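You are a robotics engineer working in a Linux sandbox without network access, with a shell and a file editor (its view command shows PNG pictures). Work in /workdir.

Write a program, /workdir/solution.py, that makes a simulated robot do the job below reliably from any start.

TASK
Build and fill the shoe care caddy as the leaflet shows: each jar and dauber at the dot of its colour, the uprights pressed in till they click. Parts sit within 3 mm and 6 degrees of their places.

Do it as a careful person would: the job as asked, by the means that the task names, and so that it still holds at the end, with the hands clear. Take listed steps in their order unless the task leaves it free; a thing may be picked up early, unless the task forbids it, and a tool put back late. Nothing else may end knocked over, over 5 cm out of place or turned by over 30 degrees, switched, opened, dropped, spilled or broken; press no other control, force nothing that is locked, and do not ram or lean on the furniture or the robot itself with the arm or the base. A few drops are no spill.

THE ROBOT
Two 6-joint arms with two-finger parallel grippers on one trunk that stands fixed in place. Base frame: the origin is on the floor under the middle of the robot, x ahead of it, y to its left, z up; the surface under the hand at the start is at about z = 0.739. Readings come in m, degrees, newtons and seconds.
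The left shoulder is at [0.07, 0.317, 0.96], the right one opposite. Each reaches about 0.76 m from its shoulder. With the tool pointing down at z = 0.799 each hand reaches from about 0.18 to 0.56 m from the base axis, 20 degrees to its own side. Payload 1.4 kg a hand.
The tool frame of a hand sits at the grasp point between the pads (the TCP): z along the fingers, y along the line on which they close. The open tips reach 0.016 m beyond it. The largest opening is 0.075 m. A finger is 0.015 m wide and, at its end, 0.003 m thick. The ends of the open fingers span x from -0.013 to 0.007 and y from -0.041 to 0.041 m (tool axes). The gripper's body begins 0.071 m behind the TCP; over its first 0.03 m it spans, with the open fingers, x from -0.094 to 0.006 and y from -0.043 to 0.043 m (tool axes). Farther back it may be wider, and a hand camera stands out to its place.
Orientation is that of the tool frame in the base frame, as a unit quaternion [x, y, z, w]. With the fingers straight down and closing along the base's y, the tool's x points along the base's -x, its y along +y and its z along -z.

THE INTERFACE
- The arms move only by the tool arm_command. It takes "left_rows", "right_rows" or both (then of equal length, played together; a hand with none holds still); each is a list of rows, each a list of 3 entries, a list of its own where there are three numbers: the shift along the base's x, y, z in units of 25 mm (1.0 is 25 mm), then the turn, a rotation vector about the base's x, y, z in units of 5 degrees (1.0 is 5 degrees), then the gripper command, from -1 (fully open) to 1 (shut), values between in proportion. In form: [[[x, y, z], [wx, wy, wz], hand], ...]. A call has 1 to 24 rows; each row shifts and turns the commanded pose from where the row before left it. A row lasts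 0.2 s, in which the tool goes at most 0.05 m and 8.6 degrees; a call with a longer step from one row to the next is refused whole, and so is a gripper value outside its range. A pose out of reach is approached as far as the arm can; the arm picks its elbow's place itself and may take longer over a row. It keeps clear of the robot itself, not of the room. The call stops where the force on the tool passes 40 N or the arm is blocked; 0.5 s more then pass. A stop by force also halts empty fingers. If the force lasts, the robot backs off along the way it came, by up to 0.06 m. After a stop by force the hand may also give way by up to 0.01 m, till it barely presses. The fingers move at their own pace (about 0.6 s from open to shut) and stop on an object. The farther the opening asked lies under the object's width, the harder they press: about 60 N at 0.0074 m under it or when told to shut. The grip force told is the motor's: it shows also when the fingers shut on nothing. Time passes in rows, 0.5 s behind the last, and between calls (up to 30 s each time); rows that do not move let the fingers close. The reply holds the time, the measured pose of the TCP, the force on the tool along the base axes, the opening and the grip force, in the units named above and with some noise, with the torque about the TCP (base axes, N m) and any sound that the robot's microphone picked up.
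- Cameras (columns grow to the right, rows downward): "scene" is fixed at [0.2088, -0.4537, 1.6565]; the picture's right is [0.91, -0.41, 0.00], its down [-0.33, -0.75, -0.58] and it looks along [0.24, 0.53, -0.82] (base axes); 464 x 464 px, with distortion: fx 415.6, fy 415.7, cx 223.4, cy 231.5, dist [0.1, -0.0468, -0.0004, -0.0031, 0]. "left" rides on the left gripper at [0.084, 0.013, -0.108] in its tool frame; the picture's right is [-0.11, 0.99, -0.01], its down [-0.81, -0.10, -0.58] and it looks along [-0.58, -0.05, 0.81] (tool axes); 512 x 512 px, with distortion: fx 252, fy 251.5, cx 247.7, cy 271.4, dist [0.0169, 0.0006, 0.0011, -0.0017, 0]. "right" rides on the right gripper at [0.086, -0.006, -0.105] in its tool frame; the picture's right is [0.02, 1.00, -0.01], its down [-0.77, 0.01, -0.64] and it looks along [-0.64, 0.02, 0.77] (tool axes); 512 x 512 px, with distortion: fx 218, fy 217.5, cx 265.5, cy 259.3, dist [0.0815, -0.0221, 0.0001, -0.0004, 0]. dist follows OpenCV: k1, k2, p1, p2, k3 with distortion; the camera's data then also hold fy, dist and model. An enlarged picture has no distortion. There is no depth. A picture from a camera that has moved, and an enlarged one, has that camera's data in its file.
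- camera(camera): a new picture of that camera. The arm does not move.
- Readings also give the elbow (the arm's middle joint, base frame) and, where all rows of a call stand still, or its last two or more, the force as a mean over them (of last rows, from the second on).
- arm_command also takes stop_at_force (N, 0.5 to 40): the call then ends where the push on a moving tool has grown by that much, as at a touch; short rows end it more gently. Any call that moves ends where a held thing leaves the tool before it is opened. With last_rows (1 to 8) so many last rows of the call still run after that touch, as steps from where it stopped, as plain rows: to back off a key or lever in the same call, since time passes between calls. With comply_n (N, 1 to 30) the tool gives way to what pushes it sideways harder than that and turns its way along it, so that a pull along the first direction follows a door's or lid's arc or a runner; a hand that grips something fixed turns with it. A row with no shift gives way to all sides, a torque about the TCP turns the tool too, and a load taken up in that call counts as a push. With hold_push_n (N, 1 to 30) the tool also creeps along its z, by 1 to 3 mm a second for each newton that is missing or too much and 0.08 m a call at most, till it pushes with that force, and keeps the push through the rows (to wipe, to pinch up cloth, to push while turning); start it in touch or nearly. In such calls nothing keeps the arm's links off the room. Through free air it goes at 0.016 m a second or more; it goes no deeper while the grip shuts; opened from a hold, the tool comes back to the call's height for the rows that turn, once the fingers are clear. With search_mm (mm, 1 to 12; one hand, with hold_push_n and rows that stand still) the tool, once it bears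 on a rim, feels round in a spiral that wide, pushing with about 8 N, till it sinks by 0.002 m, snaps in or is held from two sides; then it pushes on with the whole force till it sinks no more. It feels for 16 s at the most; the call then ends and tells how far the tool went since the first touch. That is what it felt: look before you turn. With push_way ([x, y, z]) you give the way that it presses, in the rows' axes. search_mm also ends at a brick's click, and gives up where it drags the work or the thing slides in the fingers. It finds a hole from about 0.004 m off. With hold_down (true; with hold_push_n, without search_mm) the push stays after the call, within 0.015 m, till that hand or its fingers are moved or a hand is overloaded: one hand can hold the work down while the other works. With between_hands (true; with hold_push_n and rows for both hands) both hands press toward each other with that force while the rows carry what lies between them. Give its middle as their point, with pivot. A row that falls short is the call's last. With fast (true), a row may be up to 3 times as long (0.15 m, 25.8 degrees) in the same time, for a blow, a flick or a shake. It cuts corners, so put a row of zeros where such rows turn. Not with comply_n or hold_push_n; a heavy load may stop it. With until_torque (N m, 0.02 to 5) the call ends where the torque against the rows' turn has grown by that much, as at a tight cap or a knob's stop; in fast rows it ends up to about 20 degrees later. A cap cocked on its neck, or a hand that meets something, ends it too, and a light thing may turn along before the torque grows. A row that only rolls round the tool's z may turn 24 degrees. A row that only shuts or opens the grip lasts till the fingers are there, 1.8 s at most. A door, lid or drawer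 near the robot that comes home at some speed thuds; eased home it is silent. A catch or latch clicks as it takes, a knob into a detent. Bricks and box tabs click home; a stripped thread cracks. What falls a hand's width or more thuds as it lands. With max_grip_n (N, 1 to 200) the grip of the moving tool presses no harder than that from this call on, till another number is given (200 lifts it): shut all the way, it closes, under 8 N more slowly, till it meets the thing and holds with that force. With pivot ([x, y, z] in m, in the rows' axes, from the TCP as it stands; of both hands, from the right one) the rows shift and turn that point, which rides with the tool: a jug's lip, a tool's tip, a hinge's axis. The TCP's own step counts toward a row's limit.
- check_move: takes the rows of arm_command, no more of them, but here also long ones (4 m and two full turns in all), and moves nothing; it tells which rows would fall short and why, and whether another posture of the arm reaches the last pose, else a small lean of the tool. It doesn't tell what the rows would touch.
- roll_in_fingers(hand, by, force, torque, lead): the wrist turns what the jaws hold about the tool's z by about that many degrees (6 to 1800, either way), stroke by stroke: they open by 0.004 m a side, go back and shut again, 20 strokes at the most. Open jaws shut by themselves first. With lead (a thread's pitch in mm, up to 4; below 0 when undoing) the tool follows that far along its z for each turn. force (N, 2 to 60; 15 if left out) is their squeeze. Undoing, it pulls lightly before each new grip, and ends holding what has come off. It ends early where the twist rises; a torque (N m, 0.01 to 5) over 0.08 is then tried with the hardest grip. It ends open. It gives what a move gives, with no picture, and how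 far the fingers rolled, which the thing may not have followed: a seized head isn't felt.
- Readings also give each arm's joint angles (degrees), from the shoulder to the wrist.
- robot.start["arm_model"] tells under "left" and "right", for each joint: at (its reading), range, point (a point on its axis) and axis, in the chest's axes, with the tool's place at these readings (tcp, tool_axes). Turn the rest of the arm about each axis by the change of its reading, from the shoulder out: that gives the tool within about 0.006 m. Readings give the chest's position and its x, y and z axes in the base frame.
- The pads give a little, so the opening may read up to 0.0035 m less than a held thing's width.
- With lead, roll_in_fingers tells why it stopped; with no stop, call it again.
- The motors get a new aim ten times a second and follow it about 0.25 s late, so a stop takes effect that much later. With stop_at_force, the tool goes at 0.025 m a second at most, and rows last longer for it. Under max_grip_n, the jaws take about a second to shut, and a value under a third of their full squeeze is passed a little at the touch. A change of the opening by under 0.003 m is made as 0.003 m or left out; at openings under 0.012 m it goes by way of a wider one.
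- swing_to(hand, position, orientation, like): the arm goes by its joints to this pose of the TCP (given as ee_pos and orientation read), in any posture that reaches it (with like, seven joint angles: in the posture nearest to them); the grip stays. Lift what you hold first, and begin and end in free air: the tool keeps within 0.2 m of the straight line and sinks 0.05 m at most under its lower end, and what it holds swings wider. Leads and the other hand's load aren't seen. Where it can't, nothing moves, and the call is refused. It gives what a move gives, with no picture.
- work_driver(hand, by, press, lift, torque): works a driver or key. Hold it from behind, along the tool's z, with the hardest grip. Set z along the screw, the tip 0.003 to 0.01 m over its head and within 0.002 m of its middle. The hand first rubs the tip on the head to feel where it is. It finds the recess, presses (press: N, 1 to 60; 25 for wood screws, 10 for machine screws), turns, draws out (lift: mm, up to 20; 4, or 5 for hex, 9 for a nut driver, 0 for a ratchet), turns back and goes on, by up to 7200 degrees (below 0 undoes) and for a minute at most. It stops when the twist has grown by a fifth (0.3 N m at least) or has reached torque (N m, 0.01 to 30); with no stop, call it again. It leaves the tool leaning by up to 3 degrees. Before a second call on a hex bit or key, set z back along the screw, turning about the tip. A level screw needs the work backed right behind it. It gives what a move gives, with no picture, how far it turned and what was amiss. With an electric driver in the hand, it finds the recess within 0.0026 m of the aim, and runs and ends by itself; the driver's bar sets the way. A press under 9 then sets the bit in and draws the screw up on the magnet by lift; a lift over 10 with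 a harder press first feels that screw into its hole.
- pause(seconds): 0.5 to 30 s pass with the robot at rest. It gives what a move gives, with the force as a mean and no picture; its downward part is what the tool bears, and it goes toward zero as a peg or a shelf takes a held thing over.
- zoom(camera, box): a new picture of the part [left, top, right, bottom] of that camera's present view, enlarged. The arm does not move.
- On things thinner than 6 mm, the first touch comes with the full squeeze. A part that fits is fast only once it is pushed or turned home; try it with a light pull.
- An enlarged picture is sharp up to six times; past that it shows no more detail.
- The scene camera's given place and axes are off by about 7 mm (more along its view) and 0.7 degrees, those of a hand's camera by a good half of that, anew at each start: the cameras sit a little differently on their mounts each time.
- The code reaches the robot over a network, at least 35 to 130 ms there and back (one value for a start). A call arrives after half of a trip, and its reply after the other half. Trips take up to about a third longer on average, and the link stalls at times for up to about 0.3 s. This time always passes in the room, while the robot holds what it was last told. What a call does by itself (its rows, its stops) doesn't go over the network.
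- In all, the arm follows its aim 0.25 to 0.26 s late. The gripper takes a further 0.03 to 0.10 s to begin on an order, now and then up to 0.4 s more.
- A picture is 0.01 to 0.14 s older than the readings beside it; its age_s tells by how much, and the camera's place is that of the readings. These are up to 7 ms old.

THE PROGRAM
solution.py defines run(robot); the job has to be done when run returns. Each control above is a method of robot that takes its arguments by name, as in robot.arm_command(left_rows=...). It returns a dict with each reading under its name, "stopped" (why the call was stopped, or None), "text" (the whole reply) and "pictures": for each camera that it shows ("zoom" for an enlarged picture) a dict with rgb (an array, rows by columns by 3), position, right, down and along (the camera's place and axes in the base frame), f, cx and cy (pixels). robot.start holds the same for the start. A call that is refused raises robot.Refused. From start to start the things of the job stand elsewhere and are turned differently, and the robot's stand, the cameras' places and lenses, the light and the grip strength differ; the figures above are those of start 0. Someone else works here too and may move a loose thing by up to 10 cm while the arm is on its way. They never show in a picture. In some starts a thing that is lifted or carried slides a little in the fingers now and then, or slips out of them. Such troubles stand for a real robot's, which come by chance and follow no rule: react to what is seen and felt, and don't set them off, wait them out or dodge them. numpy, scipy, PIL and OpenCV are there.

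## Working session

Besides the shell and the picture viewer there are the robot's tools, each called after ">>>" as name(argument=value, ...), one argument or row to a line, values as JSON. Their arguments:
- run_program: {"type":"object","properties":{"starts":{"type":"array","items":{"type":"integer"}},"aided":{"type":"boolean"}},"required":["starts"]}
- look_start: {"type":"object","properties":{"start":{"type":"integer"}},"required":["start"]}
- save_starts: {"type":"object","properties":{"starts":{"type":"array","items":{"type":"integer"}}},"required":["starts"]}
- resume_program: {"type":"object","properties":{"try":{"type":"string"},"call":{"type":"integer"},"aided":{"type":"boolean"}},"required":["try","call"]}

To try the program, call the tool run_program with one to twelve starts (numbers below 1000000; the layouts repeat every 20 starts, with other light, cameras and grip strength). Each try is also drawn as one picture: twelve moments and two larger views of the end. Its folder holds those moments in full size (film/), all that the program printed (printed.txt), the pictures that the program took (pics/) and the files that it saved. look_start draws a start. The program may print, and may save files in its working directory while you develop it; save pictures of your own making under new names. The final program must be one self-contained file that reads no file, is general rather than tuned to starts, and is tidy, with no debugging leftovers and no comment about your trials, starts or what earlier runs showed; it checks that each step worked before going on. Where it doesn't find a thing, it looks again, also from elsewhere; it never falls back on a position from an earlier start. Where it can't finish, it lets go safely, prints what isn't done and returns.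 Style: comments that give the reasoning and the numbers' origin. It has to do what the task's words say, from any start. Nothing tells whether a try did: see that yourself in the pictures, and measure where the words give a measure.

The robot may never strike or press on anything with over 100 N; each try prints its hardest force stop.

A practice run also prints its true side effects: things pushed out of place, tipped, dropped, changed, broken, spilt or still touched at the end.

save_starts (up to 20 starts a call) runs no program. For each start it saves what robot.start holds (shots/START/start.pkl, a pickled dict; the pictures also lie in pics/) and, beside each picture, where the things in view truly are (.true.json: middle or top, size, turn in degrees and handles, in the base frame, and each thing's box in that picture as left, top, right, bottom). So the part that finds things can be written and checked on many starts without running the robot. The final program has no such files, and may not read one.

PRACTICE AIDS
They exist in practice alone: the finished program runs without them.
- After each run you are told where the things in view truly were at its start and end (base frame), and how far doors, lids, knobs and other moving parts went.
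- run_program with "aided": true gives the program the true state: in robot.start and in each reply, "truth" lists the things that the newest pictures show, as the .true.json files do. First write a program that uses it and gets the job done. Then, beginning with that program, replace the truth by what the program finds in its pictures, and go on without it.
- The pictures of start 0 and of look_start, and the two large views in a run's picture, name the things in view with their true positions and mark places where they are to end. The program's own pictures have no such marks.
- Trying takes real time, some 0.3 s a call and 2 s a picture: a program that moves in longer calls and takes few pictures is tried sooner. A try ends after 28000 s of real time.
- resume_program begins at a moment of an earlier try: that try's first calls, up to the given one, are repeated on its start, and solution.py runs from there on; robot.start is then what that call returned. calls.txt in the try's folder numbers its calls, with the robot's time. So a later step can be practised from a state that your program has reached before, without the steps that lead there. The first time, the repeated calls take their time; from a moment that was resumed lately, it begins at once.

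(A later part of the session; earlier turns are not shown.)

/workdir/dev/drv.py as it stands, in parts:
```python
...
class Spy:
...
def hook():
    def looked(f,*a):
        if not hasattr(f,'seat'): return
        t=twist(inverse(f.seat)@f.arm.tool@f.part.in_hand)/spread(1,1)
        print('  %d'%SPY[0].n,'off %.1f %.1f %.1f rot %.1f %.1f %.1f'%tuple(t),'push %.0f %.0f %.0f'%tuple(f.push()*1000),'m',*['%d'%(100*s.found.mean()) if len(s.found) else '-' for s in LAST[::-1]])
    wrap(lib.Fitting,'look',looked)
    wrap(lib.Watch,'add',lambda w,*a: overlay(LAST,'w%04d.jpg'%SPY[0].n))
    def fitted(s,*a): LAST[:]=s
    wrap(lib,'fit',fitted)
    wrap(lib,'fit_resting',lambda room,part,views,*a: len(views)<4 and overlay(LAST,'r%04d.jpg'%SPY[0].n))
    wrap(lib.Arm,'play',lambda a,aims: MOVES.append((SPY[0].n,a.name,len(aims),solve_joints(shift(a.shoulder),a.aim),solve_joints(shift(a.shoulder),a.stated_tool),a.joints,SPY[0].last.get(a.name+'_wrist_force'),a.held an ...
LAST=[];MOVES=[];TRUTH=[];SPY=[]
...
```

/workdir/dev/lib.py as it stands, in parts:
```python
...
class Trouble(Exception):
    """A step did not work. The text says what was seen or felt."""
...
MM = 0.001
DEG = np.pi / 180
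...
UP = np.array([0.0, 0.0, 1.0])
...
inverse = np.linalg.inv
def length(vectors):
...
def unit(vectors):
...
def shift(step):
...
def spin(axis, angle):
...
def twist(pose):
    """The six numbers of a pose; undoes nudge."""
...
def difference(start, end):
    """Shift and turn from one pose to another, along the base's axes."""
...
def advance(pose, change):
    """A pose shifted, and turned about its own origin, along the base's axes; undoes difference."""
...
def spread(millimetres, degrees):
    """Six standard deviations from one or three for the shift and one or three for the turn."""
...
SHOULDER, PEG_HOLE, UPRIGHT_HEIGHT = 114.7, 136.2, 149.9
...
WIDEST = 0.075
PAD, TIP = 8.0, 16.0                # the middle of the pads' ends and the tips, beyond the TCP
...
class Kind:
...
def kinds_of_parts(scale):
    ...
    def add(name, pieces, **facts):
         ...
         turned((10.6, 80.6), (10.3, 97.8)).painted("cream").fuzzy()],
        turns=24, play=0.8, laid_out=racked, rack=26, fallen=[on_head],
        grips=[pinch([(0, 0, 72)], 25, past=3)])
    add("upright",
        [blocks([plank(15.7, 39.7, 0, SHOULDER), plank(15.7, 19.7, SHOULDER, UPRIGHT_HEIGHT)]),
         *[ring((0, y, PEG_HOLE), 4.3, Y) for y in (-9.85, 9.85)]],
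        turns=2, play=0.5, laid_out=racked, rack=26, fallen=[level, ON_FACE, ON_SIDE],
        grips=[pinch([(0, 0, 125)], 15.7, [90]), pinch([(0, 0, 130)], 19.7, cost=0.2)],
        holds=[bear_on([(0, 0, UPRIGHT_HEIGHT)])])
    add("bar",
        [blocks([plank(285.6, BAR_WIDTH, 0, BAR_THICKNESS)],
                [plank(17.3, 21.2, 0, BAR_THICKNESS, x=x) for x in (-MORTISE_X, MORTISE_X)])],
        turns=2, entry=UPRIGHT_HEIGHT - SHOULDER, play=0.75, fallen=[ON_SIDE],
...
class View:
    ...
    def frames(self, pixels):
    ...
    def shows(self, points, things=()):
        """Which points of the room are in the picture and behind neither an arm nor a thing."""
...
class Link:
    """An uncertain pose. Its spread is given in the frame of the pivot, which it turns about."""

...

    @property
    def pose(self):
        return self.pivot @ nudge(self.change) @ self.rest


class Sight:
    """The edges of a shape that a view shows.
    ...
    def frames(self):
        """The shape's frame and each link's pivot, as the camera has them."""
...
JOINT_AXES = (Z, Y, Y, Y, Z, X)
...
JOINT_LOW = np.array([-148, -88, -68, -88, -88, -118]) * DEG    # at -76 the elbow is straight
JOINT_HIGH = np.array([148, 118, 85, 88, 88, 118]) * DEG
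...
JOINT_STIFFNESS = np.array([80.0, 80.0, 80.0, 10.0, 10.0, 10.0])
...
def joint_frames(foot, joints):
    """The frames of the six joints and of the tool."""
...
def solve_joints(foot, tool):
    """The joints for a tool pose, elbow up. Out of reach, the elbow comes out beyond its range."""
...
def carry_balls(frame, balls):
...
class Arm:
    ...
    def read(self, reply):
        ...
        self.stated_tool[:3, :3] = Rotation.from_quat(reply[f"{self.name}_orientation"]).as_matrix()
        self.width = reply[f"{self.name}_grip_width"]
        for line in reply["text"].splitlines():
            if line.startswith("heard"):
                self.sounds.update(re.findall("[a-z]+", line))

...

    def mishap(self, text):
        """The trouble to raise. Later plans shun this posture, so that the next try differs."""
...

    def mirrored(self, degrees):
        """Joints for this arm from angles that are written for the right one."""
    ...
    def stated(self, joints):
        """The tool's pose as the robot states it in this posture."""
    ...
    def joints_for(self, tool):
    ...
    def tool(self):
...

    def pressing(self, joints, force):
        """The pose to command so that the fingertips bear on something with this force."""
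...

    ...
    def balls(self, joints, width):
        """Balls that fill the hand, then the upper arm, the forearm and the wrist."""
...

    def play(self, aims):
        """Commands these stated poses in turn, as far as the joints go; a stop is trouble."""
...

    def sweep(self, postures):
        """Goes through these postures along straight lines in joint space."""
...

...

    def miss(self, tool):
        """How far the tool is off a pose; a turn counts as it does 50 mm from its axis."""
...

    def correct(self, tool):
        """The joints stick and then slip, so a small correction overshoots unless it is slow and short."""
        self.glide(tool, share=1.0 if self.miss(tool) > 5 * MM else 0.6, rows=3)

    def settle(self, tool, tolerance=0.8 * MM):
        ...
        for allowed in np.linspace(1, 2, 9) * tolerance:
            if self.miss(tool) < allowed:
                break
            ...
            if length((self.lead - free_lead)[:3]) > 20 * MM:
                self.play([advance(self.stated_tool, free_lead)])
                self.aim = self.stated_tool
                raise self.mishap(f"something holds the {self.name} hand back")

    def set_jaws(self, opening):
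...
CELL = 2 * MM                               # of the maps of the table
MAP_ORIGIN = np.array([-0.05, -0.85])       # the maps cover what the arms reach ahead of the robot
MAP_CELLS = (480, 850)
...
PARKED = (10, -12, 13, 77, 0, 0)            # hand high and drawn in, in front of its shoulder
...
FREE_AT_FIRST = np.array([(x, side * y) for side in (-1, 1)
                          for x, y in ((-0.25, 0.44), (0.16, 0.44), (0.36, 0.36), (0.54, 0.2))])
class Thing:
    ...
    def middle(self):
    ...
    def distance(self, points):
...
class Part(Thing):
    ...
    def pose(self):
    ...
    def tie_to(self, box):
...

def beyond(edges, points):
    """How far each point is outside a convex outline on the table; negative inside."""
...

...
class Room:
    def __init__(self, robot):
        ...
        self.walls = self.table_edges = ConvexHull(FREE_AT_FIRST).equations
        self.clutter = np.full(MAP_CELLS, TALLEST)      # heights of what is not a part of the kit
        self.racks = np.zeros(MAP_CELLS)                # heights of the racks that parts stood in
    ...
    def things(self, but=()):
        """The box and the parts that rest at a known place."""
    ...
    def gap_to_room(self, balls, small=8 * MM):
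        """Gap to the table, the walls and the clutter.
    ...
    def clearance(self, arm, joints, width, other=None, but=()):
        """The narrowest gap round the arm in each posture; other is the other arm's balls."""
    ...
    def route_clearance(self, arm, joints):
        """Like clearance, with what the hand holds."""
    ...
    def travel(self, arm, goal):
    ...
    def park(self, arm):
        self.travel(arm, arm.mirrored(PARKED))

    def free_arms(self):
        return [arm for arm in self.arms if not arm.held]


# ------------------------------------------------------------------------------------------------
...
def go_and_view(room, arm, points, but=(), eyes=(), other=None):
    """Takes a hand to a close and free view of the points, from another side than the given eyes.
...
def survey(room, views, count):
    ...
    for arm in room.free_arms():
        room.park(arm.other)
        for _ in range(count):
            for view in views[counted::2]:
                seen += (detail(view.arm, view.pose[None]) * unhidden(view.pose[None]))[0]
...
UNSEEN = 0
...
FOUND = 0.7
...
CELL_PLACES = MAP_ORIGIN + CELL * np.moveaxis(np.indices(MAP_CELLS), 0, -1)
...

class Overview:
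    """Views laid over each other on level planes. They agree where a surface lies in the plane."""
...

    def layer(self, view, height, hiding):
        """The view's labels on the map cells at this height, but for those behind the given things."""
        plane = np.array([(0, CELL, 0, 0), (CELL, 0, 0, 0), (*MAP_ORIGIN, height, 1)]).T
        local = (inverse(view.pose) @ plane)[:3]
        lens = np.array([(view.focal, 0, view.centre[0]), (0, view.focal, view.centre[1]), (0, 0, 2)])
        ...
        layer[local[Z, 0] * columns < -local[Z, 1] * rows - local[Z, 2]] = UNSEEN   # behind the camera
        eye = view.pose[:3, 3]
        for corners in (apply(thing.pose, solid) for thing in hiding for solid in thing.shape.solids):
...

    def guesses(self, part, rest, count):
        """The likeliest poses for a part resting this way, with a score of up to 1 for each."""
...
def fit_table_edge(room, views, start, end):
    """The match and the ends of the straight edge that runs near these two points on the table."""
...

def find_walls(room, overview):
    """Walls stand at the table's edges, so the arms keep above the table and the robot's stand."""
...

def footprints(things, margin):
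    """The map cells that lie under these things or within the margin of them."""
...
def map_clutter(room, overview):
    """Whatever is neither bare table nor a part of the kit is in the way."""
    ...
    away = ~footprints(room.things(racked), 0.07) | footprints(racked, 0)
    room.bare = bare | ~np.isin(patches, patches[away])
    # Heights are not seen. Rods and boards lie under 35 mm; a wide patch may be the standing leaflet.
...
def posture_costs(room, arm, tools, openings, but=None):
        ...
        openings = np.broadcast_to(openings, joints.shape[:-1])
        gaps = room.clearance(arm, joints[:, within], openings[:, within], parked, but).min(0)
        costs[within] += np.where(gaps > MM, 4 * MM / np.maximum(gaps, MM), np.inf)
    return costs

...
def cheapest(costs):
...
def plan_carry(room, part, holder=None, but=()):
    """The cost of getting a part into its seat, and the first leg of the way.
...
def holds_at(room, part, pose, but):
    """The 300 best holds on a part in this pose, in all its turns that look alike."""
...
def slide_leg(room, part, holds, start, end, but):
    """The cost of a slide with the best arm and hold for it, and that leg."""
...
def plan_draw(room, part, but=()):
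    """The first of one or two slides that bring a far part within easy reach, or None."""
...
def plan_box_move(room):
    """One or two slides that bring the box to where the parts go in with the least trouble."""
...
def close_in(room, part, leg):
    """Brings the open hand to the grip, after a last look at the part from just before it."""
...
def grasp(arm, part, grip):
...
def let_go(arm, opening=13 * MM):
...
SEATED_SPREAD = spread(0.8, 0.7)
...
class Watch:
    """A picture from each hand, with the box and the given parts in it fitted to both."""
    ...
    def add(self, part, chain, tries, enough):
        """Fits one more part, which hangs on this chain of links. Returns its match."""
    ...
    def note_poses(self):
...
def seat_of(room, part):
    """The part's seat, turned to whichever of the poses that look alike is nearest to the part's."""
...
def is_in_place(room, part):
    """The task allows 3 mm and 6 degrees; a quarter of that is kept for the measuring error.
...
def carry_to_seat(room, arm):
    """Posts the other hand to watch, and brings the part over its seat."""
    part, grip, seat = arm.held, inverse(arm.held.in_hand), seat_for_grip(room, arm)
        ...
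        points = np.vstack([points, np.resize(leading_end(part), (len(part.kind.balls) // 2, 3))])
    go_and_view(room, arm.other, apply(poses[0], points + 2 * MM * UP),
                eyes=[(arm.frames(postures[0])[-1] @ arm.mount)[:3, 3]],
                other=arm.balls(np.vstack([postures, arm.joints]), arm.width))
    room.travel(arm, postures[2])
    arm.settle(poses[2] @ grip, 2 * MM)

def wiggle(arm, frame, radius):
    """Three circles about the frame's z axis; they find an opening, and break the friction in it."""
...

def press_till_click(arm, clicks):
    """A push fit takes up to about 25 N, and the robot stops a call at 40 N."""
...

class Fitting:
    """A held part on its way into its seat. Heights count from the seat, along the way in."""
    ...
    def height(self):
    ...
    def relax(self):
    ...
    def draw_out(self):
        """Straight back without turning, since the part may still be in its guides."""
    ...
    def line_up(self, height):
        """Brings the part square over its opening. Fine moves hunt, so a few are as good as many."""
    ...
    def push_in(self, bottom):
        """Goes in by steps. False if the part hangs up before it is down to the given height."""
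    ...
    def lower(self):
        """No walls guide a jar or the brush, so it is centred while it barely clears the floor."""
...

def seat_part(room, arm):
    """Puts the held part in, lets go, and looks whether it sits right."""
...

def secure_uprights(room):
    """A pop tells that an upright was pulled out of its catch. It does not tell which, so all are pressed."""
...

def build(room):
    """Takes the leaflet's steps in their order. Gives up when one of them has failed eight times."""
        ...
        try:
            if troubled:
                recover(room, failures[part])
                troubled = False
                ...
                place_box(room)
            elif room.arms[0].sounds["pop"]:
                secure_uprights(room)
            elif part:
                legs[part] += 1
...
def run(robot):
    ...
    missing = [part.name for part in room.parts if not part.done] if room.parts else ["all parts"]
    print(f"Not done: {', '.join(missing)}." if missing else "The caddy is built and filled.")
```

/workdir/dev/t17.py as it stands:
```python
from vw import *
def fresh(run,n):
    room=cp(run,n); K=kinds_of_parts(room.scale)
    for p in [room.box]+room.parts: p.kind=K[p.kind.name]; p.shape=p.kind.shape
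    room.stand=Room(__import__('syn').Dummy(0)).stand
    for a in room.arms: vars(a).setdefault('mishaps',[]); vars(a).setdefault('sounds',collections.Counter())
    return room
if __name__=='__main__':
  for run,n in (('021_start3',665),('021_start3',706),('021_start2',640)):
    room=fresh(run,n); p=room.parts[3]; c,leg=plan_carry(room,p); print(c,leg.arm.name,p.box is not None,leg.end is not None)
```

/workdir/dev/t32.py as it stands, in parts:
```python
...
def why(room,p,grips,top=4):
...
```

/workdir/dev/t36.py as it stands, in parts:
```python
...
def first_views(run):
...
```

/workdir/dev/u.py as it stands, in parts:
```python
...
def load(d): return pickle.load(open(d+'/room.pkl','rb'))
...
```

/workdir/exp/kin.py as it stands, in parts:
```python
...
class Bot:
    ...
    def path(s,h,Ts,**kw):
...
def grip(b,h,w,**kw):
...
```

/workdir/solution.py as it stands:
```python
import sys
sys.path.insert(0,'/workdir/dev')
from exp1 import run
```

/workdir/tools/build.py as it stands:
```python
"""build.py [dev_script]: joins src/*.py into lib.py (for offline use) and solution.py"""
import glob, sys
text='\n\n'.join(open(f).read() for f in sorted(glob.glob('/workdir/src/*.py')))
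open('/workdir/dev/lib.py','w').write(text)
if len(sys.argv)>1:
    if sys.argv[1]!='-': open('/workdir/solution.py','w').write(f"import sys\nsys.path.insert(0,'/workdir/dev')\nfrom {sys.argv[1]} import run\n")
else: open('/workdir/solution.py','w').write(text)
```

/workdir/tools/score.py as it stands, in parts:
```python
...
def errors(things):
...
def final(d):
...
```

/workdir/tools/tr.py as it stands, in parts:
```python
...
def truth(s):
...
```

```bash
cd /workdir && cat > tools/stats.py <<'E'
"""stats.py prefixes: mean / sd / max of the true end errors by kind"""
import sys,glob,os,collections,numpy as np; from score import *
np.set_printoptions(precision=1,suppress=True); E=collections.defaultdict(list)
for d in sorted(x for a in sys.argv[1:] for x in glob.glob('/workdir/runs/'+a+'*')):
    if os.path.exists(d+'/truth.pkl'):
        for n,e,*v in errors(final(d)):
            if e<6: E[n].append((e,*v[:3]))
for n,v in E.items(): v=np.array(v); print(n,len(v),'mean',v.mean(0),'sd',v.std(0),'max',abs(v).max(0))
E
python tools/stats.py 024 025 027 028; python - <<'E'
import pickle
T=pickle.load(open('/workdir/runs/028_start19/truth.pkl','rb'))
print([t for t in T[-3][1] if t['name'] in('peg','upright')][:3])
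E
```

```text
long divider 21 mean [ 0.9 -0.2  0.1  0.3] sd [0.3 0.5 0.6 0.4] max [1.5 1.1 1.1 1.2]
brush 20 mean [ 1.2 -0.1  0.4  0.1] sd [0.5 0.5 1.  0.4] max [2.3 1.  2.1 0.9]
short divider 41 mean [ 0.9 -0.1  0.1  0.3] sd [0.4 0.5 0.7 0.4] max [1.8 1.3 1.7 1.2]
upright 32 mean [ 1.  -0.   0.  -0.2] sd [0.4 0.5 0.7 0.5] max [1.8 1.2 1.4 1.2]
jar 53 mean [ 1.2 -0.2  0.  -0. ] sd [0.5 0.9 0.8 0.4] max [2.6 2.2 2.4 0.7]
dauber 49 mean [ 1.   0.2 -0.1 -0.2] sd [0.4 0.5 0.8 0.5] max [1.8 1.4 1.5 0.8]
bar 14 mean [1.  0.  0.  0.4] sd [0.3 0.6 0.6 0.4] max [1.7 1.4 1.2 1.3]
peg 26 mean [ 1.5 -0.3  0.4 -0.9] sd [0.5 0.5 1.  0.4] max [2.6 1.7 2.3 2. ]
[{'name': 'peg', 'centre': [0.456, 0.12, 0.891], 'size': [0.017, 0.059, 0.017], 'yaw': -52.0, 'tilt': 34, 'foot_top_z': [0.877, 0.904]}, {'name': 'peg', 'centre': [0.289, 0.308, 0.89], 'size': [0.017, 0.059, 0.017], 'yaw': -45.0, 'tilt': 11, 'foot_top_z': [0.879, 0.902]}, {'name': 'upright', 'centre': [0.294, 0.312, 0.827], 'size': [0.017, 0.042, 0.156], 'yaw': 131.0, 'tilt': 0, 'foot_top_z': [0.749, 0.905]}]
```

```bash
cd /workdir && cat > tmp/e.py <<'E'
import sys; sys.path.insert(0,'tools'); from ed import *
sub('40','''        self.width = reply[f"{self.name}_grip_width"]
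''','''        self.width = reply[f"{self.name}_grip_width"]
        self.wrench = np.array([reply[f"{self.name}_wrist_force"], reply[f"{self.name}_moment"]])
''')
cut('40','''    @property
    def clicks(self):''','    def mishap','''    @property
    def caught(self):
        """How many catches hold: each snaps as it takes, and pops as it lets go."""
        return self.sounds["snap"] + self.sounds["click"] - self.sounds["pop"]

''')
cut('40','    def pressing(self','''    @property
    def mount''','''    def pressing(self, joints, force, moment=None):
        """The pose to command so that the tool bears on something; without a moment, with its tips."""
        *frames, tool = joint_frames(shift(self.shoulder), joints)
        if moment is None:
            moment = np.cross(TIP * MM * tool[:3, Z], force)
        torques = [(np.cross((tool - frame)[:3, 3], force) + moment) @ frame[:3, axis]
                   for frame, axis in zip(frames, JOINT_AXES)]
        return self.stated(joints + torques / JOINT_STIFFNESS)

    def lose_aim(self, text):
        """The robot has changed its command, to what the motors' torque tells. Eases off, and raises."""
        lead = difference(self.stated(self.joints), self.pressing(self.joints, *-self.wrench))
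        self.aim = advance(self.stated_tool, lead)
        self.send(self.rows_to([self.stated_tool])[:24])
        raise self.mishap(text)

''')
cut('40','    def play(self, aims):','    def sweep','''    def rows_to(self, aims):
        """The rows that lead through these stated poses, as far as the joints go."""
        rows = []
        for aim in self.stated(np.clip(solve_joints(shift(self.shoulder), np.array(aims)),
                                       JOINT_LOW, JOINT_HIGH)):
            change = difference(self.aim, aim)
            # A little under the interface's limits for a row, 50 mm and 8.6 degrees.
            count = int(max(length(change[:3]) / 0.045, length(change[3:]) / (8 * DEG))) + 1
            rows += [[(change[:3] / count / 0.025).tolist(), (change[3:] / count / (5 * DEG)).tolist(),
                      float(np.clip(1 - 2 * self.opening / WIDEST, -1, 1))]] * count
            self.aim = aim
        return rows

    def send(self, rows):
        """Returns why the robot dropped the rest of the rows, if it did."""
        reply = self.robot.arm_command(**{f"{self.name}_rows": rows})
        self.read(reply)
        self.other.read(reply)
        return reply["stopped"] or ("out of reach" in reply["text"] and "out of reach")

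    def play(self, aims):
        rows = self.rows_to(aims)
        for first in range(0, len(rows), 24):
            if why := self.send(rows[first:first + 24]):
                self.lose_aim(f"the {self.name} arm was stopped: {why}")

''')
sub('40','''                self.play([advance(self.stated_tool, free_lead)])
                self.aim = self.stated_tool
                raise self.mishap(f"something holds the {self.name} hand back")
''','''                self.lose_aim(f"something holds the {self.name} hand back")
''')
sub('65','''        gaps = room.clearance(arm, joints[:, within], openings[:, within], parked, but).min(0)
        costs[within] += np.where(gaps > MM, 4 * MM / np.maximum(gaps, MM), np.inf)
''','''        gaps = np.full(within.sum(), 0.05)
        # In batches, to spare memory, and each stage only for those postures that passed the last.
        for postures, widths in zip(joints[:, within], openings[:, within]):
            left = np.flatnonzero(gaps > MM)
            for batch in np.split(left, range(500, len(left), 500)):
                gaps[batch] = np.minimum(gaps[batch], room.clearance(arm, postures[batch], widths[batch], parked, but))
        costs[within] += np.where(gaps > MM, 4 * MM / np.maximum(gaps, MM), np.inf)
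''')
cut('75','def press_till_click','class Fitting','''def press_till_click(arm, wanted, hardest=33):
    """Presses the upright in the jaws down till so many catches hold.

    A push fit takes up to about 25 N, and the robot stops a call at 40 N.
    """
    start = arm.tool
    for force in (10, 16, 22, 28, 33, 33):
        if arm.caught < wanted and force <= hardest:
            joints = arm.joints_for(shift((arm.tool - start)[Z, 3] * UP) @ start)
            arm.play([arm.pressing(joints, -each * UP) for each in (force - 3, force)])
            if arm.caught < wanted and force > 25:
                wiggle(arm, np.eye(4), 3 * MM)
    # Ease off in stages, or the wrist swings back.
    arm.play([advance(arm.stated_tool, share * arm.lead) for share in (0.7, 0.4, 0.1)])


def press_home(room, upright, wanted, hardest):
    """Takes an upright that stands in its seat by its tenon, sets it straight and presses it."""
    but = [upright]
    cost, leg = slide_leg(room, upright, holds_at(room, upright, upright.pose, but), upright.pose, upright.pose, but)
    if cost < np.inf:
        close_in(room, upright, leg)
        grasp(leg.arm, upright, leg.grip)
        leg.arm.held = None
        press_till_click(leg.arm, wanted, hardest)
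        let_go(leg.arm)
        check_seated(room, upright)


''')
sub('25','''        holds=[bear_on([(0, 0, UPRIGHT_HEIGHT)])])''','''        holds=[pinch([(0, 0, 143.5)], 15.7, [90])])''')
cut('75','def seat_part',None,'''def check_seated(room, part):
    watch = Watch(room, part.corners, part.mates)
    edges = watch.add(part, [watch.box, Link(part.local, 2 * SEATED_SPREAD)], 6, 0.85)
    watch.note_poses()
    print("SEATED", round(edges, 2), (twist(inverse(seat_of(room, part)) @ part.pose) / spread(1, 1)).round(1))
    return edges > 0.35 and is_in_place(room, part)


def seat_part(room, arm):
    """Puts the held part in, lets go, and looks whether it sits right."""
    fitting, part, wanted = Fitting(room, arm), arm.held, arm.caught + 1
    # An upright's catch holds it about 1.5 mm up until it is pressed.
    bottom = {"upright": 3.5, "peg": 1.8}.get(part.kind.name, 2.5) * MM
    for _ in range(4):
        fitting.line_up(fitting.entry + 2.5 * MM)
        if fitting.push_in(bottom) if part.kind.guided else fitting.lower():
            break
        fitting.draw_out()
    else:
        raise arm.mishap(f"the {part.name} hangs up short of its seat")
    if part.kind.name == "upright":
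        press_till_click(arm, wanted)
    if part.kind.guided:
        fitting.relax()
    part.tie_to(room.box)
    let_go(arm)
    if not check_seated(room, part):
        raise Trouble(f"the {part.name} does not sit in its place")
    if part.kind.name == "upright" and arm.caught < wanted:
        raise Trouble("the upright did not click")
    part.done = True
''')
cut('80','def secure_uprights','def build','''def secure_uprights(room, uprights):
    """Bar and pegs may lever an upright out of its catch, and the sound does not tell which.

    The one nearest to where a hand last worked comes first, and all are pressed gently at first.
    """
    hands = np.array([arm.tool[:3, 3] for arm in room.arms])
    uprights = sorted(uprights, key=lambda upright: upright.distance(hands).min())
    for hardest, upright in itertools.product((22, 33), uprights):
        if room.arms[0].caught < len(uprights):
            press_home(room, upright, len(uprights), hardest)
    if room.arms[0].caught < len(uprights):
        raise Trouble("an upright does not click again")


''')
sub('80','''        try:
            if troubled:''','''        uprights = [each for each in room.parts if each.kind.name == "upright" and each.done]
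        try:
            if troubled:''')
sub('80','''            elif room.arms[0].sounds["pop"]:
                secure_uprights(room)
''','''            elif room.arms[0].caught < len(uprights) and len(room.free_arms()) == 2:
                secure_uprights(room, uprights)
''')
sub('80','''    print(f"Not done:''','''    if room.arms[0].caught < 2:
        missing.append("the uprights' click")
    print(f"Not done:''')

cut('60','    def layer(self, view, height, hiding):','        eye = view.pose[:3, 3]','''    def layer(self, view, height, hiding):
        """The view's labels on the map cells at this height, but for those behind the given things."""
        layer = onto_map(view, view.labels, height, cv2.INTER_NEAREST)
''')
sub('60','''class Overview:''','''def onto_map(view, picture, height, interpolation):
    """A picture from this view, of any size, as it falls on the map cells at this height."""
    plane = np.array([(0, CELL, 0, 0), (CELL, 0, 0, 0), (*MAP_ORIGIN, height, 1)]).T
    local = (inverse(view.pose) @ plane)[:3]
    lens = np.array([(view.focal, 0, view.centre[0]), (0, view.focal, view.centre[1]),
                     (0, 0, view.size / len(picture))])
    cells = cv2.warpPerspective(picture, lens @ local, MAP_CELLS[::-1], borderValue=UNSEEN,
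                                flags=interpolation | cv2.WARP_INVERSE_MAP)
    rows, columns = np.ogrid[:MAP_CELLS[0], :MAP_CELLS[1]]
    cells[local[Z, 0] * columns < -local[Z, 1] * rows - local[Z, 2]] = UNSEEN   # behind the camera
    return cells


class Overview:''')
sub('60','''    def guesses(self, part''','''    def straight_edges(self):
        """The ends of the long, straight edges at the table's height; other edges blur in the mean."""
        slopes, count = np.zeros((2, *MAP_CELLS, 3), np.float32), np.full((*MAP_CELLS, 1), 0.5)
        for view in self.views:
            shown = self.layer(view, self.room.table, self.room.things()) != UNSEEN
            shown = cv2.erode(shown.astype(np.uint8), np.ones((9, 9)))[..., None]
            top = onto_map(view, np.log(view.rgb + np.float32(8)), self.room.table, cv2.INTER_LINEAR)
            for slope, order in zip(slopes, ((1, 0), (0, 1))):
                slope += shown * cv2.Sobel(top, -1, *order, ksize=5)
            count += shown
        # This filter gives 48 for a step of 1, so the thresholds are contrasts of 4 and 8 per cent.
        edges = cv2.Canny(*(100 * slopes / count).astype(np.int16), 4 * 48, 8 * 48, L2gradient=True)
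        lines = cv2.HoughLinesP(cv2.dilate(edges, None), 1, 0.25 * DEG, 150, minLineLength=0.42 / CELL,
                                maxLineGap=0.06 / CELL)
        return [] if lines is None else MAP_ORIGIN + CELL * lines.reshape(-1, 2, 2)[..., ::-1]

    def guesses(self, part''')
E
python tmp/e.py; python tools/build.py drv; cd dev; cat > t37.py <<'E'
from t36 import *
ims=[]
for run in sys.argv[1:]:
    room,V=first_views(run); ov=Overview(room,V[:40]); room.things=lambda but=():[]
    hp=cv2.HoughLinesP; K=[]
    def h(e,*a,**k): K.append(e); return hp(e,*a,**k)
    cv2.HoughLinesP=h; t=time.time(); L=ov.straight_edges(); cv2.HoughLinesP=hp; print(run,len(L),time.time()-t)
    im=np.dstack([K[0]//2]*3)
    for l in L: cv2.line(im,*[tuple(p) for p in ((l-MAP_ORIGIN)/CELL).astype(int)[:,::-1].tolist()],(0,255,255),1)
    ims.append(cv2.resize(im[::-1,::-1],None,fx=.55,fy=.55,interpolation=cv2.INTER_AREA))
cv2.imwrite('/workdir/tmp/a.png',np.vstack([np.hstack(ims[i:i+3]) for i in range(0,len(ims),3)]))
E
python t37.py 028_start{34,32,0,17,16,19}
```

```text
028_start34 111 0.7988803386688232Traceback (most recent call last):
  File "/workdir/dev/t37.py", line 4, in <module>
    room,V=first_views(run); ov=Overview(room,V[:40]); room.things=lambda but=():[]
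           ~~~~~~~~~~~^^^^^
  File "/workdir/dev/t36.py", line 7, in first_views
    room=fresh(run,first_cp(run)); V=[v for v in views_of(run,room,0,first_cp(run)) if v.wide][:56]; return room,V
                                                 ~~~~~~~~^^^^^^^^^^^^^^^^^^^^^^^^^^
  File "/workdir/dev/vw.py", line 8, in views_of
    M=pickle.load(open(d+'/moves.pkl','rb')); out=[]
                  ~~~~^^^^^^^^^^^^^^^^^^^^^
FileNotFoundError: [Errno 2] No such file or directory: '/workdir/runs/028_start32/moves.pkl'
```

View /workdir/tmp/a.png

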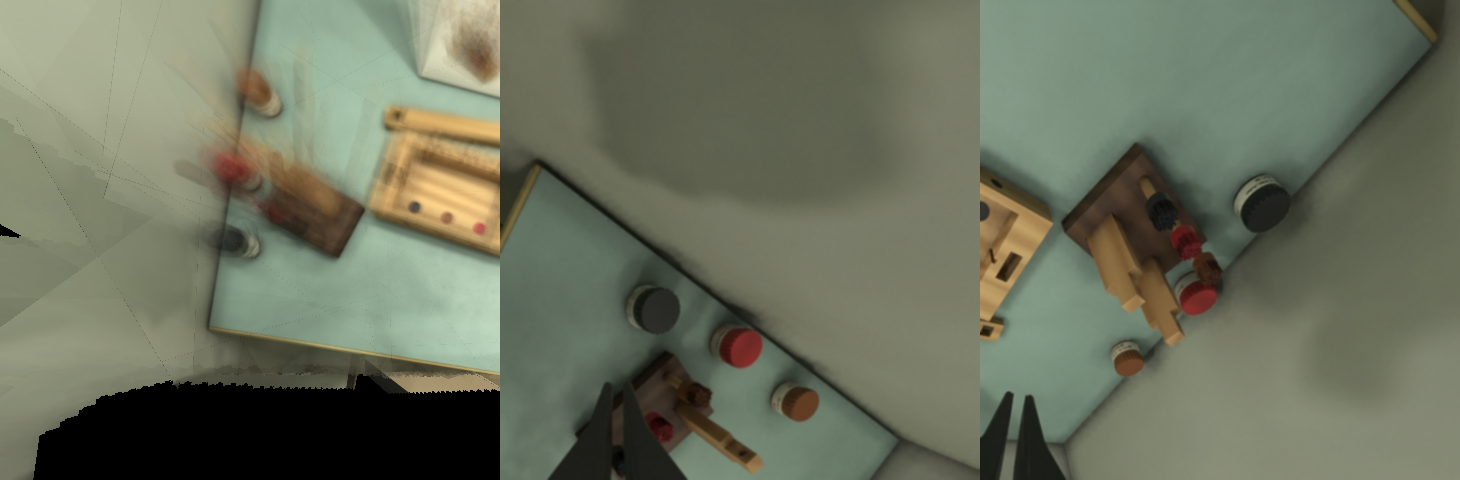

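```bash
cd /workdir && cat > tmp/e.py <<'E'
import sys; sys.path.insert(0,'tools'); from ed import *
cut('60','    def straight_edges(self):','    def guesses(self, part','''    def edges_on_table(self):
        """The places and normals of the edges at the table's height; others blur in the mean."""
        slopes, count = np.zeros((2, *MAP_CELLS, 3), np.float32), np.full((*MAP_CELLS, 1), 0.5)
        for view in self.views:
            shown = self.layer(view, self.room.table, self.room.things()) != UNSEEN
            shown = cv2.erode(shown.astype(np.uint8), np.ones((9, 9)))[..., None]
            top = onto_map(view, np.log(view.rgb + np.float32(8)), self.room.table, cv2.INTER_LINEAR)
            for slope, order in zip(slopes, ((0, 1), (1, 0))):
                slope += shown * cv2.Sobel(top, -1, *order, ksize=5)
            count += shown
        # This filter gives 48 for a step of 1, so the thresholds are contrasts of 4 and 8 per cent.
        edges = cv2.Canny(*(100 * slopes[::-1] / count).astype(np.int16), 4 * 48, 8 * 48, L2gradient=True) > 0
        slopes = slopes[:, edges]
        strongest = np.hypot(*slopes).argmax(1)
        return CELL_PLACES[edges], unit(slopes[:, np.arange(len(strongest)), strongest].T)

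''')
sub('60','''def find_walls(''','''def longest_lines(places, normals):
    """The straight runs of edge cells, longest first: how much of each shows, and its two ends."""
    ways = spin(Z, np.arange(0, 180, 0.25) * DEG)[:, :2, X]
    way, cell = np.nonzero(np.abs(ways @ normals.T) > np.cos(12 * DEG))
    offsets = np.rint((ways[way] * places[cell]).sum(1) / CELL).astype(int) + sum(MAP_CELLS)
    left = np.ones(len(places))
    while True:
        votes = np.zeros((len(ways), 2 * sum(MAP_CELLS)))
        np.add.at(votes, (way, offsets), left[cell] * CELL)
        votes = ndimage.convolve1d(votes, np.ones(3))
        best, offset = cheapest(-votes)
        apart = np.abs(places @ ways[best] / CELL + sum(MAP_CELLS) - offset)
        along = ways[best, ::-1] * (1, -1)
        run = places[cell[(way == best) & (apart[cell] < 2)]] @ along
        yield votes[best, offset], ((offset - sum(MAP_CELLS)) * CELL * ways[best]
                                    + np.outer(np.percentile(run, (1, 99)), along))
        left[apart < 8] = 0


def find_walls(''')
E
python tmp/e.py; python tools/build.py drv; cd dev; cat > t37.py <<'E'
from t36 import *
for d in sorted(x for a in sys.argv[1:] for x in glob.glob('/workdir/runs/'+a+'*/moves.pkl')):
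    run=d.split('/')[3]; room,V=first_views(run); room.things=lambda but=():[]; out=[]
    for n in (40,):
      for seen,ends in itertools.islice(longest_lines(*Overview(room,V[:n]).edges_on_table()),6):
        o=unit(ends[1]-ends[0])[::-1]*(1,-1); o*=np.sign((ends[0]-room.box.middle[:2])@o)
        if ends[0]@o>.25: out.append('%d@%d/%d'%(seen*100,np.arctan2(o[1],o[0])/DEG,ends[0]@o*100))
    print(run[4:],*out[:4])
E
python t37.py 024 025 027 028
```

```text
start4 47@-2/77 43@-4/46 35@-2/69 32@-3/49
start5 58@4/75 34@-15/57
start6 53@0/72 42@-92/72 38@88/46 37@-16/58
start7 43@-9/70 42@-14/95 40@76/50 32@-14/39
start10 60@89/54 53@3/66
start11 44@-2/73 34@-7/61 32@85/50
start12 59@-32/67 39@56/50
start13 68@94/46 42@6/75
start8 49@12/74 45@102/45 37@0/41
start9 42@76/52 41@-8/70 38@-26/34
start12 60@-33/67 49@-44/42 43@-44/45
start14 41@-14/72 34@-22/41 31@-18/39 29@-9/63
start3 52@83/47 45@-5/77 40@36/50 36@37/54
start9 46@-25/34 42@-9/70 37@-30/41 36@-25/32
start0 49@91/62 48@3/72 42@0/52 39@-4/62
start15 46@-8/70 46@81/49 41@-7/90 41@-41/46
start16 51@82/47 45@-3/71 33@-97/72 28@-11/61
start17 60@42/73 40@55/58
start18 49@3/52 45@9/70 42@-43/29 41@15/37
start19 65@6/70 51@4/61 48@5/40 45@2/59
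start34 42@-14/72 39@-7/43 30@81/46
```

```bash
cd /workdir && cat > tmp/e.py <<'E'
import sys; sys.path.insert(0,'tools'); from ed import *
cut('60','def longest_lines(','def footprints','''def table_ends(room, overview):
    """Where the table may end to the left and the right, by edges alone: a wall may have its colour."""
    places, normals = overview.edges_on_table()
    middle = room.box.middle[:2]

    def edge_lengths(way):
        """How much edge runs square to this way, at each distance from the box."""
        distances = (places[np.abs(normals @ way) > np.cos(12 * DEG)] - middle) @ way
        return np.convolve(np.histogram(distances, np.arange(0, 1, CELL))[0], np.ones(4), "same") * CELL

    # The front edge is the longest between box and robot; the ends are the last ones square to it.
    front = max(spin(Z, np.arange(125, 235, 0.25) * DEG)[:, :2, X], key=lambda way: edge_lengths(way).max())
    for side in (-1, 1):
        outward = side * front[::-1] * (1, -1)
        for distance in np.flatnonzero(edge_lengths(outward) > 0.2)[-1:]:
            corner = middle + CELL * (distance * outward + edge_lengths(front).argmax() * front)
            yield [corner - 0.65 * front, corner][::side]


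def find_walls(room, overview):
    """Walls stand at the table's edges, so the arms keep above the table and the robot's stand."""
    # A wall may look green in spots; only wide patches that most views agree on count as table.
    share = overview.share("table", [room.table], room.things(), room.bare)
    patches, _ = ndimage.label(ndimage.binary_opening(share > 0.6, iterations=5))
    sure = (patches > 0) & (np.bincount(patches.ravel())[patches] * CELL ** 2 > 0.01)
    top = ConvexHull(CELL_PLACES[sure | footprints(room.things(), 15 * MM)])
    # Colour gives the outline only to 15 mm, and jars stand that near a wall, so long sides are fitted.
    outline = cv2.approxPolyDP(top.points[top.vertices].astype(np.float32), 0.015, True)[:, 0]
    for start, end in [*table_ends(room, overview), *zip(outline, np.roll(outline, -1, 0))]:
        if length(end - start) > 0.25 and all(unit(end - start) @ unit(to - of) < 0.7 for of, to in room.sides):
            edges, ends = fit_table_edge(room, overview.views, start, end)
            # The side that the robot stands at has no wall. Elsewhere a slit of 5 to 8 mm shows.
            ends += 5 * MM * line_through(*ends)[:2]
            print("SIDE", round(edges, 2), (line_through(*ends) * (100, 100, 1000)).round())
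            if edges > FOUND and line_through(*ends)[2] < -0.3:
                room.sides.append(ends)
    sides = [line_through(*ends) for ends in room.sides]
    room.table_edges = np.vstack([top.equations, *sides])
    room.walls = np.vstack([ConvexHull(np.vstack([top.points, FREE_AT_FIRST, *room.sides])).equations, *sides])


''')
sub('50','''def beyond(edges''','''def line_through(start, end):
    """An edge of an outline that runs anticlockwise: its outward normal and its offset."""
    outward = unit(end - start)[::-1] * (1, -1)
    return np.r_[outward, -start @ outward]


def beyond(edges''')
sub('50','''        self.clutter = np.full''','''        self.sides = []                                 # the ends of the walls that were measured
        self.clutter = np.full''')
sub('60','room.bare = bare | ~np.isin(patches, patches[away])','room.bare = (bare | ~np.isin(patches, patches[away])) & (beyond(room.walls, CELL_PLACES) < 0)')
E
python tmp/e.py; python tools/build.py drv; cd dev; sed -i "s/    return room/    vars(room).setdefault('sides',[]); return room/" t17.py; cat > t37.py <<'E'
from t36 import *
import lib
for d in sorted(x for a in sys.argv[1:] for x in glob.glob('/workdir/runs/'+a+'*/moves.pkl')):
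    run=d.split('/')[3]; room,V=first_views(run); th=room.things; out=[]; room.bare[:]=0
    lib.print=lambda _,e,l: l[2]<-300 and out.append('%d@%d/%d'%(e*100,np.arctan2(l[1],l[0])/DEG,-l[2]))
    for n in (40,56):
        room.things=(lambda but=():[]) if n==40 else lambda but=(): th([room.box]); room.sides=[]; find_walls(room,Overview(room,V[:n])); out.append('|')
    print(run[9:],*out)
E
python t37.py 024 025 027 028
```

```text
4 65@-95/714 68@84/495 26@-3/923 67@84/496 2@-92/838 46@-82/897 | 55@-95/696 95@84/495 30@-2/915 2@-92/838 37@-85/863 |
5 67@-85/704 56@94/487 24@0/930 62@94/485 24@-90/831 | 25@-85/799 84@94/480 18@-88/843 20@0/933 |
6 61@-91/740 67@88/472 28@4/896 70@88/472 46@-80/891 | 53@-92/724 95@88/474 32@2/920 2@-92/833 34@-78/911 |
7 75@-103/698 71@76/517 90@-13/961 | 53@-103/694 78@76/520 94@-13/960 33@-90/821 |
10 83@-91/644 77@89/552 44@0/924 | 26@-90/732 98@89/554 38@-47/1083 53@0/924 7@-91/841 |
11 59@-94/726 60@84/510 31@2/919 60@84/509 1@-92/839 52@-82/878 | 53@-95/694 75@84/509 27@2/915 0@-92/832 42@-83/876 |
12 53@-32/897 69@55/512 | 81@-123/642 79@55/518 48@-32/897 |
13 77@94/482 22@0/885 20@-90/820 | 88@94/479 22@2/939 16@-90/819 |
8 61@-76/668 70@102/461 13@0/928 44@5/938 11@-91/829 | 48@-76/786 92@102/459 9@-91/846 16@0/927 36@3/927 |
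9 67@-103/677 62@76/535 56@-94/802 28@-1/882 62@76/535 | 50@-103/670 70@76/532 33@-92/820 93@-12/963 |
12 44@-118/674 46@-34/925 16@0/941 63@55/513 7@-92/821 | 70@-123/652 88@55/516 44@-33/921 15@0/942 |
14 68@-99/731 60@80/470 60@-91/839 30@0/886 4@1/908 62@80/470 | 44@-98/726 89@80/469 38@-90/828 20@-1/910 |
3 60@-96/743 82@83/482 30@-2/935 54@-90/822 | 47@-96/716 95@83/479 21@-2/904 35@-90/818 |
9 56@-102/513 67@76/535 47@-91/850 95@-12/963 66@76/535 | 56@-103/673 73@76/536 91@-12/967 34@-88/851 |
0 69@-90/542 79@91/635 28@-26/1068 31@0/932 | 55@-88/554 96@91/636 31@-24/1068 30@1/935 19@-90/860 |
15 22@-91/841 97@-8/916 78@81/501 | 87@81/507 23@-92/839 98@-8/916 |
16 46@-97/733 73@82/484 51@-94/781 42@-1/963 28@3/859 | 35@-98/715 83@82/484 30@1/929 45@-95/776 |
17 35@-47/868 22@-1/925 48@42/952 | 17@-47/900 81@132/438 20@0/903 46@43/969 |
18 56@-83/728 56@96/505 36@-12/1029 25@-1/913 59@96/503 9@-91/857 | 41@-83/707 72@96/502 36@-12/1026 25@-1/913 10@-91/846 |
19 63@95/656 24@-90/859 27@-16/1003 98@5/932 | 48@-84/551 85@95/661 16@-89/861 28@-17/1019 93@5/933 |
34 55@-99/694 75@80/472 28@0/901 48@-92/825 | 54@-98/730 96@80/471 41@-92/818 23@0/902 |
```

```bash
cd /workdir && cat > tmp/e.py <<'E'
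import sys; sys.path.insert(0,'tools'); from ed import *
cut('60','    for start, end in [*table_ends','def footprints','''    # Things hide much of the table's ends, and these have shown as long edges already.
    for enough, guesses in ((0.52, table_ends(room, overview)), (FOUND, zip(outline, np.roll(outline, -1, 0)))):
        for start, end in guesses:
            # The side that the robot stands at has no wall. Elsewhere a slit of 5 to 8 mm shows.
            if length(end - start) > 0.25 and line_through(start, end)[2] < -0.3:
                edges, ends = fit_table_edge(room, overview.views, start, end)
                if edges > enough:
                    room.sides.append((edges, ends + 5 * MM * line_through(*ends)[:2]))
    # Of all fits of one side the best counts, unless a part lies beyond it.
    middles, points, sides = np.array([thing.middle for thing in room.things()]), [top.points, FREE_AT_FIRST], []
    for _, ends in sorted(room.sides, key=lambda side: -side[0]):
        line = line_through(*ends)
        if all(line[:2] @ side[:2] < 0.7 for side in sides) and beyond(line[None], middles).max() < 0:
            points.append(ends)
            sides.append(line)
    room.table_edges = np.vstack([top.equations, *sides])
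    room.walls = np.vstack([ConvexHull(np.vstack(points)).equations, *sides])


''')
sub('50','# the ends of the walls that were measured','# each fit of a wall: its match and its ends')
E
python tmp/e.py; python tools/build.py drv; cd dev; python - <<'E'
from t36 import *
import resource
room,V=first_views('028_start34'); ov=Overview(room,V); find_walls(room,ov); map_clutter(room,ov); print(room.walls[-2:])
room=fresh('028_start32',516); p=next(p for p in room.parts if not p.done); t=time.time(); why(room,p,p.kind.grips,2)
print(plan_carry(room,p)[0],plan_draw(room,p).end[:2,3],time.time()-t,resource.getrusage(0).ru_maxrss/1e3)
E
python t34.py 028_start19 1025 1028 1040 | cut -d' ' -f1-27; python t34.py 028_start19 485 488 500| cut -d' ' -f1-35; cd ..; tools/L 028_start19 267 345 | cut -c1-80; tools/L 028_start19 485 500;  tools/L 028_start19 1025 1040
```

```text
[[ 0.16  0.99 -0.47]
 [-0.15 -0.99 -0.73]]
black jar left wall,things,clutter [-1.77 -2.13 30.86] lean 52 [ -9.  37.  34. -32.  -6.   4.]
black jar left wall,things,clutter [ 2.65 -2.18 14.12] lean 59 [ -9.  39.  40. -47.  -7.   3.]
black jar right wall,things,clutter [ 19.42 -16.57   6.22] lean 59 [ 55.  76. -45.   2. -32.  24.]
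black jar right wall,things,clutter [ 15.82 -16.57   6.21] lean 59 [ 54.  76. -46.   3. -32.  24.]
inf [0.39 0.28] 9.53375244140625 339.664
bar [579.06 385.96 749.83] wall 318 1.0435928517426496
1028 l 5 q 5 75 -58 80 -1 95 lead 0 5 -9 7 -1 -1 F7 w51.1 upright 48 2 tcp 550 385 779 in
1029 l 5 q 5 75 -59 80 -1 95 lead 0 6 -8 7 -1 -1 F6 w51.1 upright 47 2 tcp 550 384 778 in
1030 l 1 q 5 76 -60 81 0 95 lead 0 5 -7 7 0 -1 F4 w51.1 upright 45 2 tcp 550 385 778 in
1031 l 1 q 5 76 -60 81 0 95 lead 0 0 -1 0 0 0 F5 w59.0 upright 45 2 tcp 547 384 779 in
1032 l 6 q 5 77 -62 86 0 95 lead 0 2 -5 2 0 0 F5 w59.0 upright 42 2 tcp 535 384 781 in
1033 l 18 q -62 1 -6 86 33 102 lead 3 -2 -3 -3 -1 7 F4 w59.0 upright 154 0 tcp 308 96 1121 in
1037 l 26 q 60 9 -12 83 -27 87 lead -3 0 -4 -1 1 -5 F2 w59.0 upright 145 1 tcp 250 576 1054 in
1040 l 16 q -3 -2 -1 76 -11 48 lead -2 2 -6 1 4 -2 F2 w59.0 upright 134 -49 tcp 343 285 1061 in
brush [277.69 114.28 764.89] wall 528 1.0435928517426496
488 l 4 q -40 25 24 40 -2 11 lead 0 0 1 -1 1 0 F1 w61.9 box 27 -78 tcp 279 113 809 in tool 1 0 44
489 l 3 q -40 26 25 39 -2 11 lead 0 1 1 -2 1 0 F6 w61.9 box 26 -75 tcp 278 113 805 in tool 0 0 40
490 l 3 q -40 26 25 39 -2 11 lead 0 1 2 -3 0 1 F12 w61.6 box 26 -75 tcp 278 113 804 in tool 1 0 40
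491 l 3 q -40 26 25 39 -2 11 lead 0 2 2 -4 0 1 F12 w61.6 box 26 -75 tcp 278 113 804 in tool 1 0 40
492 l 3 q -40 26 25 38 -2 11 lead 0 2 2 -4 1 0 F14 w61.6 box 26 -75 tcp 278 113 804 in tool 1 0 39
493 l 3 q -40 26 25 38 -2 11 lead 0 3 2 -4 1 0 F16 w61.6 box 26 -75 tcp 278 113 804 in tool 0 0 39
494 l 3 q -40 26 25 38 -2 11 lead 0 3 2 -4 1 0 F16 w61.6 box 25 -75 tcp 279 113 804 in tool 1 0 39
495 l 1 q -40 25 25 38 -2 12 lead -1 1 0 -1 1 0 F4 w61.9 box 26 -75 tcp 277 114 805 in tool 0 0 40
496 l 1 q -40 25 25 38 -2 12 lead 0 0 0 0 0 0 F1 w69.8 box 24 -78 tcp 277 114 805 in tool 0 0 40
497 l 6 q -40 20 22 47 -2 12 lead 0 -1 -1 1 0 0 F1 w69.8 short divider 49 -79 tcp 276 115 843 in tool -2 0 78
498 l 20 q 45 -21 5 81 -24 77 lead 0 1 -2 2 -1 0 F2 w69.8 box 180 0 tcp 234 443 1101 in tool -52 -353 309
CHECKPOINT 267 short divider cpu 167
PLAN 1.1 left False
LAST LOOK 0.97 [-1.4 -1. 0.8 -0.2 0.1 -0.1]
GRASP 4.3 4.9
Trouble: there is no clear way for the left arm.
Trouble: there is no clear way for the left arm.
Trouble: there is no clear way for the left arm.
CHECKPOINT 336 short divider cpu 195
PLAN 1.1 left False
LAST LOOK 0.99 [ 0.5 -0.7 0.5 0.5 -0.2 0. ]
GRASP 4.3 4.9
CHECKPOINT 485 brush cpu 238
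PLAN 1.5 left False
LAST LOOK 0.93 [ 0.2 0.4 -0.2 0.2 0.3 -0.2]
Trouble: something holds the left hand back.
CLOSE brush 0.34 [-15. -18. 24.]
CLOSE brush 0.82 [ 0. -1. 0.]
CHECKPOINT 1025 bar cpu 333
PLAN 3.5 left False
Trouble: something holds the left hand back.
CLOSE brush 0.83 [ 2. -1. 0.]
```

```bash
cd /workdir/dev; python t34.py 028_start19 267 280 300 | cut -d' ' -f1-29 | head -9; python - <<'E'
from t32 import *
run='028_start19'; room=fresh(run,267); p=next(p for p in room.parts if not p.done); c,leg=plan_carry(room,p); arm=leg.arm
M=[m for m in pickle.load(open(f'/workdir/runs/{run}/moves.pkl','rb')) if 267<m[0]<300 and m[1]=='left' and m[7]]
m=M[3]; arm.joints=m[5]; arm.width=m[8]; arm.held=p; p.in_hand=inverse(leg.grip['holding']); print(m[0])
for j in (arm.joints,arm.mirrored(PARKED)):
    load=carry_balls(arm.frames(j)[-1]@p.in_hand,p.kind.balls); print(room.route_clearance(arm,j),room.gap_to_room(load,0),room.gap_to_room(arm.balls(j,0.)))
E
```

```text
short divider [310.17 -62.81 761.61] wall 560 1.0435928517426496
280 l 3 q -55 48 -13 47 -5 28 lead 0 -1 1 -1 0 0 F1 w4.3 short divider 31 -68 tcp 309 -63 801 in tool
281 l 5 q -55 46 -14 50 -5 28 lead 0 -1 1 -1 0 0 F1 w4.3 short divider 35 -76 tcp 307 -62 821 in tool
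283 r 26 q 39 28 -23 49 20 -63 lead 0 0 0 0 0 0 F3 w4.0 brush 167 0 tcp 444 47 1016 in tool 147
285 r 30 q 10 -11 12 76 0 0 lead -1 0 0 0 0 0 F0 w4.0 brush 171 0 tcp 270 -262 1031 in tool -33
286 l 20 q -40 33 8 42 2 -39 lead 0 0 0 0 0 0 F2 w4.3 short divider 47 -45 tcp 327 38 818 in tool
287 l 5 q -41 38 11 35 2 -39 lead 0 1 0 0 0 0 F0 w4.3 short divider 33 -32 tcp 329 35 780 in tool
288 l 3 q -41 38 11 35 2 -39 lead 0 0 0 0 1 0 F1 w4.3 short divider 34 -32 tcp 330 36 779 in tool
289 l 3 q -41 38 11 35 3 -39 lead 0 0 0 0 0 0 F1 w4.3 box 35 -63 tcp 328 37 778 in tool 25
281
-0.014128155976533892 0.032474387766802525 0.06372962431417156
0.03636896354904186 0.2540111844354237 0.21522791511845524
```

```bash
cd /workdir && cat > tmp/e.py <<'E'
import sys; sys.path.insert(0,'tools'); from ed import *
sub('50','''        self.travel(arm, arm.mirrored(PARKED))
''','''        try:
            self.travel(arm, arm.mirrored(PARKED))
        except NoWay:
            for each in (arm.other, arm):
                self.travel(each, each.mirrored(PARKED))
''')
sub('75','''"""Posts the other hand to watch, and brings the part over its seat."""''','''"""Brings the part over its seat, and posts the other hand to watch."""''')
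sub('75','''    go_and_view(room, arm.other, apply''','''    room.park(arm.other)
    room.travel(arm, postures[2])
    go_and_view(room, arm.other, apply''')
sub('75','''                other=arm.balls(np.vstack([postures, arm.joints]), arm.width))
    room.travel(arm, postures[2])
''','''                other=arm.balls(postures, arm.width))
''')
cut('40','    def lose_aim','''    @property
    def mount''','''    @property
    def felt_aim(self):
        """The pose that the motors pull towards, as their torque tells it."""
        lead = difference(self.stated(self.joints), self.pressing(self.joints, *-self.wrench))
        return advance(self.stated_tool, lead)

    def give_way(self, text):
        """Takes the push off the arm after it was stopped, and raises the trouble."""
        self.aim = self.felt_aim
        self.send(self.rows_to([self.stated_tool])[:24])
        raise self.mishap(text)

''')
sub('40','''                self.lose_aim(f"the {self.name} arm was stopped: {why}")
''','''                self.give_way(f"the {self.name} arm was stopped: {why}")
        # At the end of its reach the robot trims a command without a word. The torque shows that.
        if self.apart(self.felt_aim, self.aim) > 6 * MM + 0.3 * self.apart(self.felt_aim, self.stated_tool):
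            print("RESYNC", self.name, round(self.apart(self.felt_aim, self.aim) / MM))
            self.aim = self.felt_aim
''')
sub('40','self.lose_aim(f"something','self.give_way(f"something')
cut('40','    def miss(self','    def correct(self','''    @staticmethod
    def apart(tool, other):
        """How far two tool poses are apart; a turn counts as it does 50 mm from its axis."""
        return length(difference(tool, other) * (1, 1, 1, 0.05, 0.05, 0.05))

''')
sub('40','1.0 if self.miss(tool) >','1.0 if self.apart(self.tool, tool) >')
sub('40','if self.miss(tool) <','if self.apart(self.tool, tool) <')
E
python tmp/e.py; grep -n "\.miss(" src/*; sed -i 's/a.held and a.held.name,a.width)))/a.held and a.held.name,a.width,difference(a.aim,a.felt_aim))))/' dev/drv.py; python tools/build.py drv; cd dev; python - <<'E'
from t32 import *
import lib
room=fresh('028_start32',224); lf=lib.lane_is_free; sl=lib.slide_leg; C=collections.Counter(); P=[]
def f(*a): r=lf(*a); C[a[2] is room.box.pose,r]+=1; return r
def g(*a): r=sl(*a); P.append(round(float(r[0]),1)); return r
lib.lane_is_free=f; lib.slide_leg=g; t=time.time(); print(len(plan_box_move(room)),C,P[:20],time.time()-t)
E
```

```text
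BOX 189 15.0 [12.3 12.4]
0 Counter({(True, np.False_): 189}) [] 39.81625556945801
```

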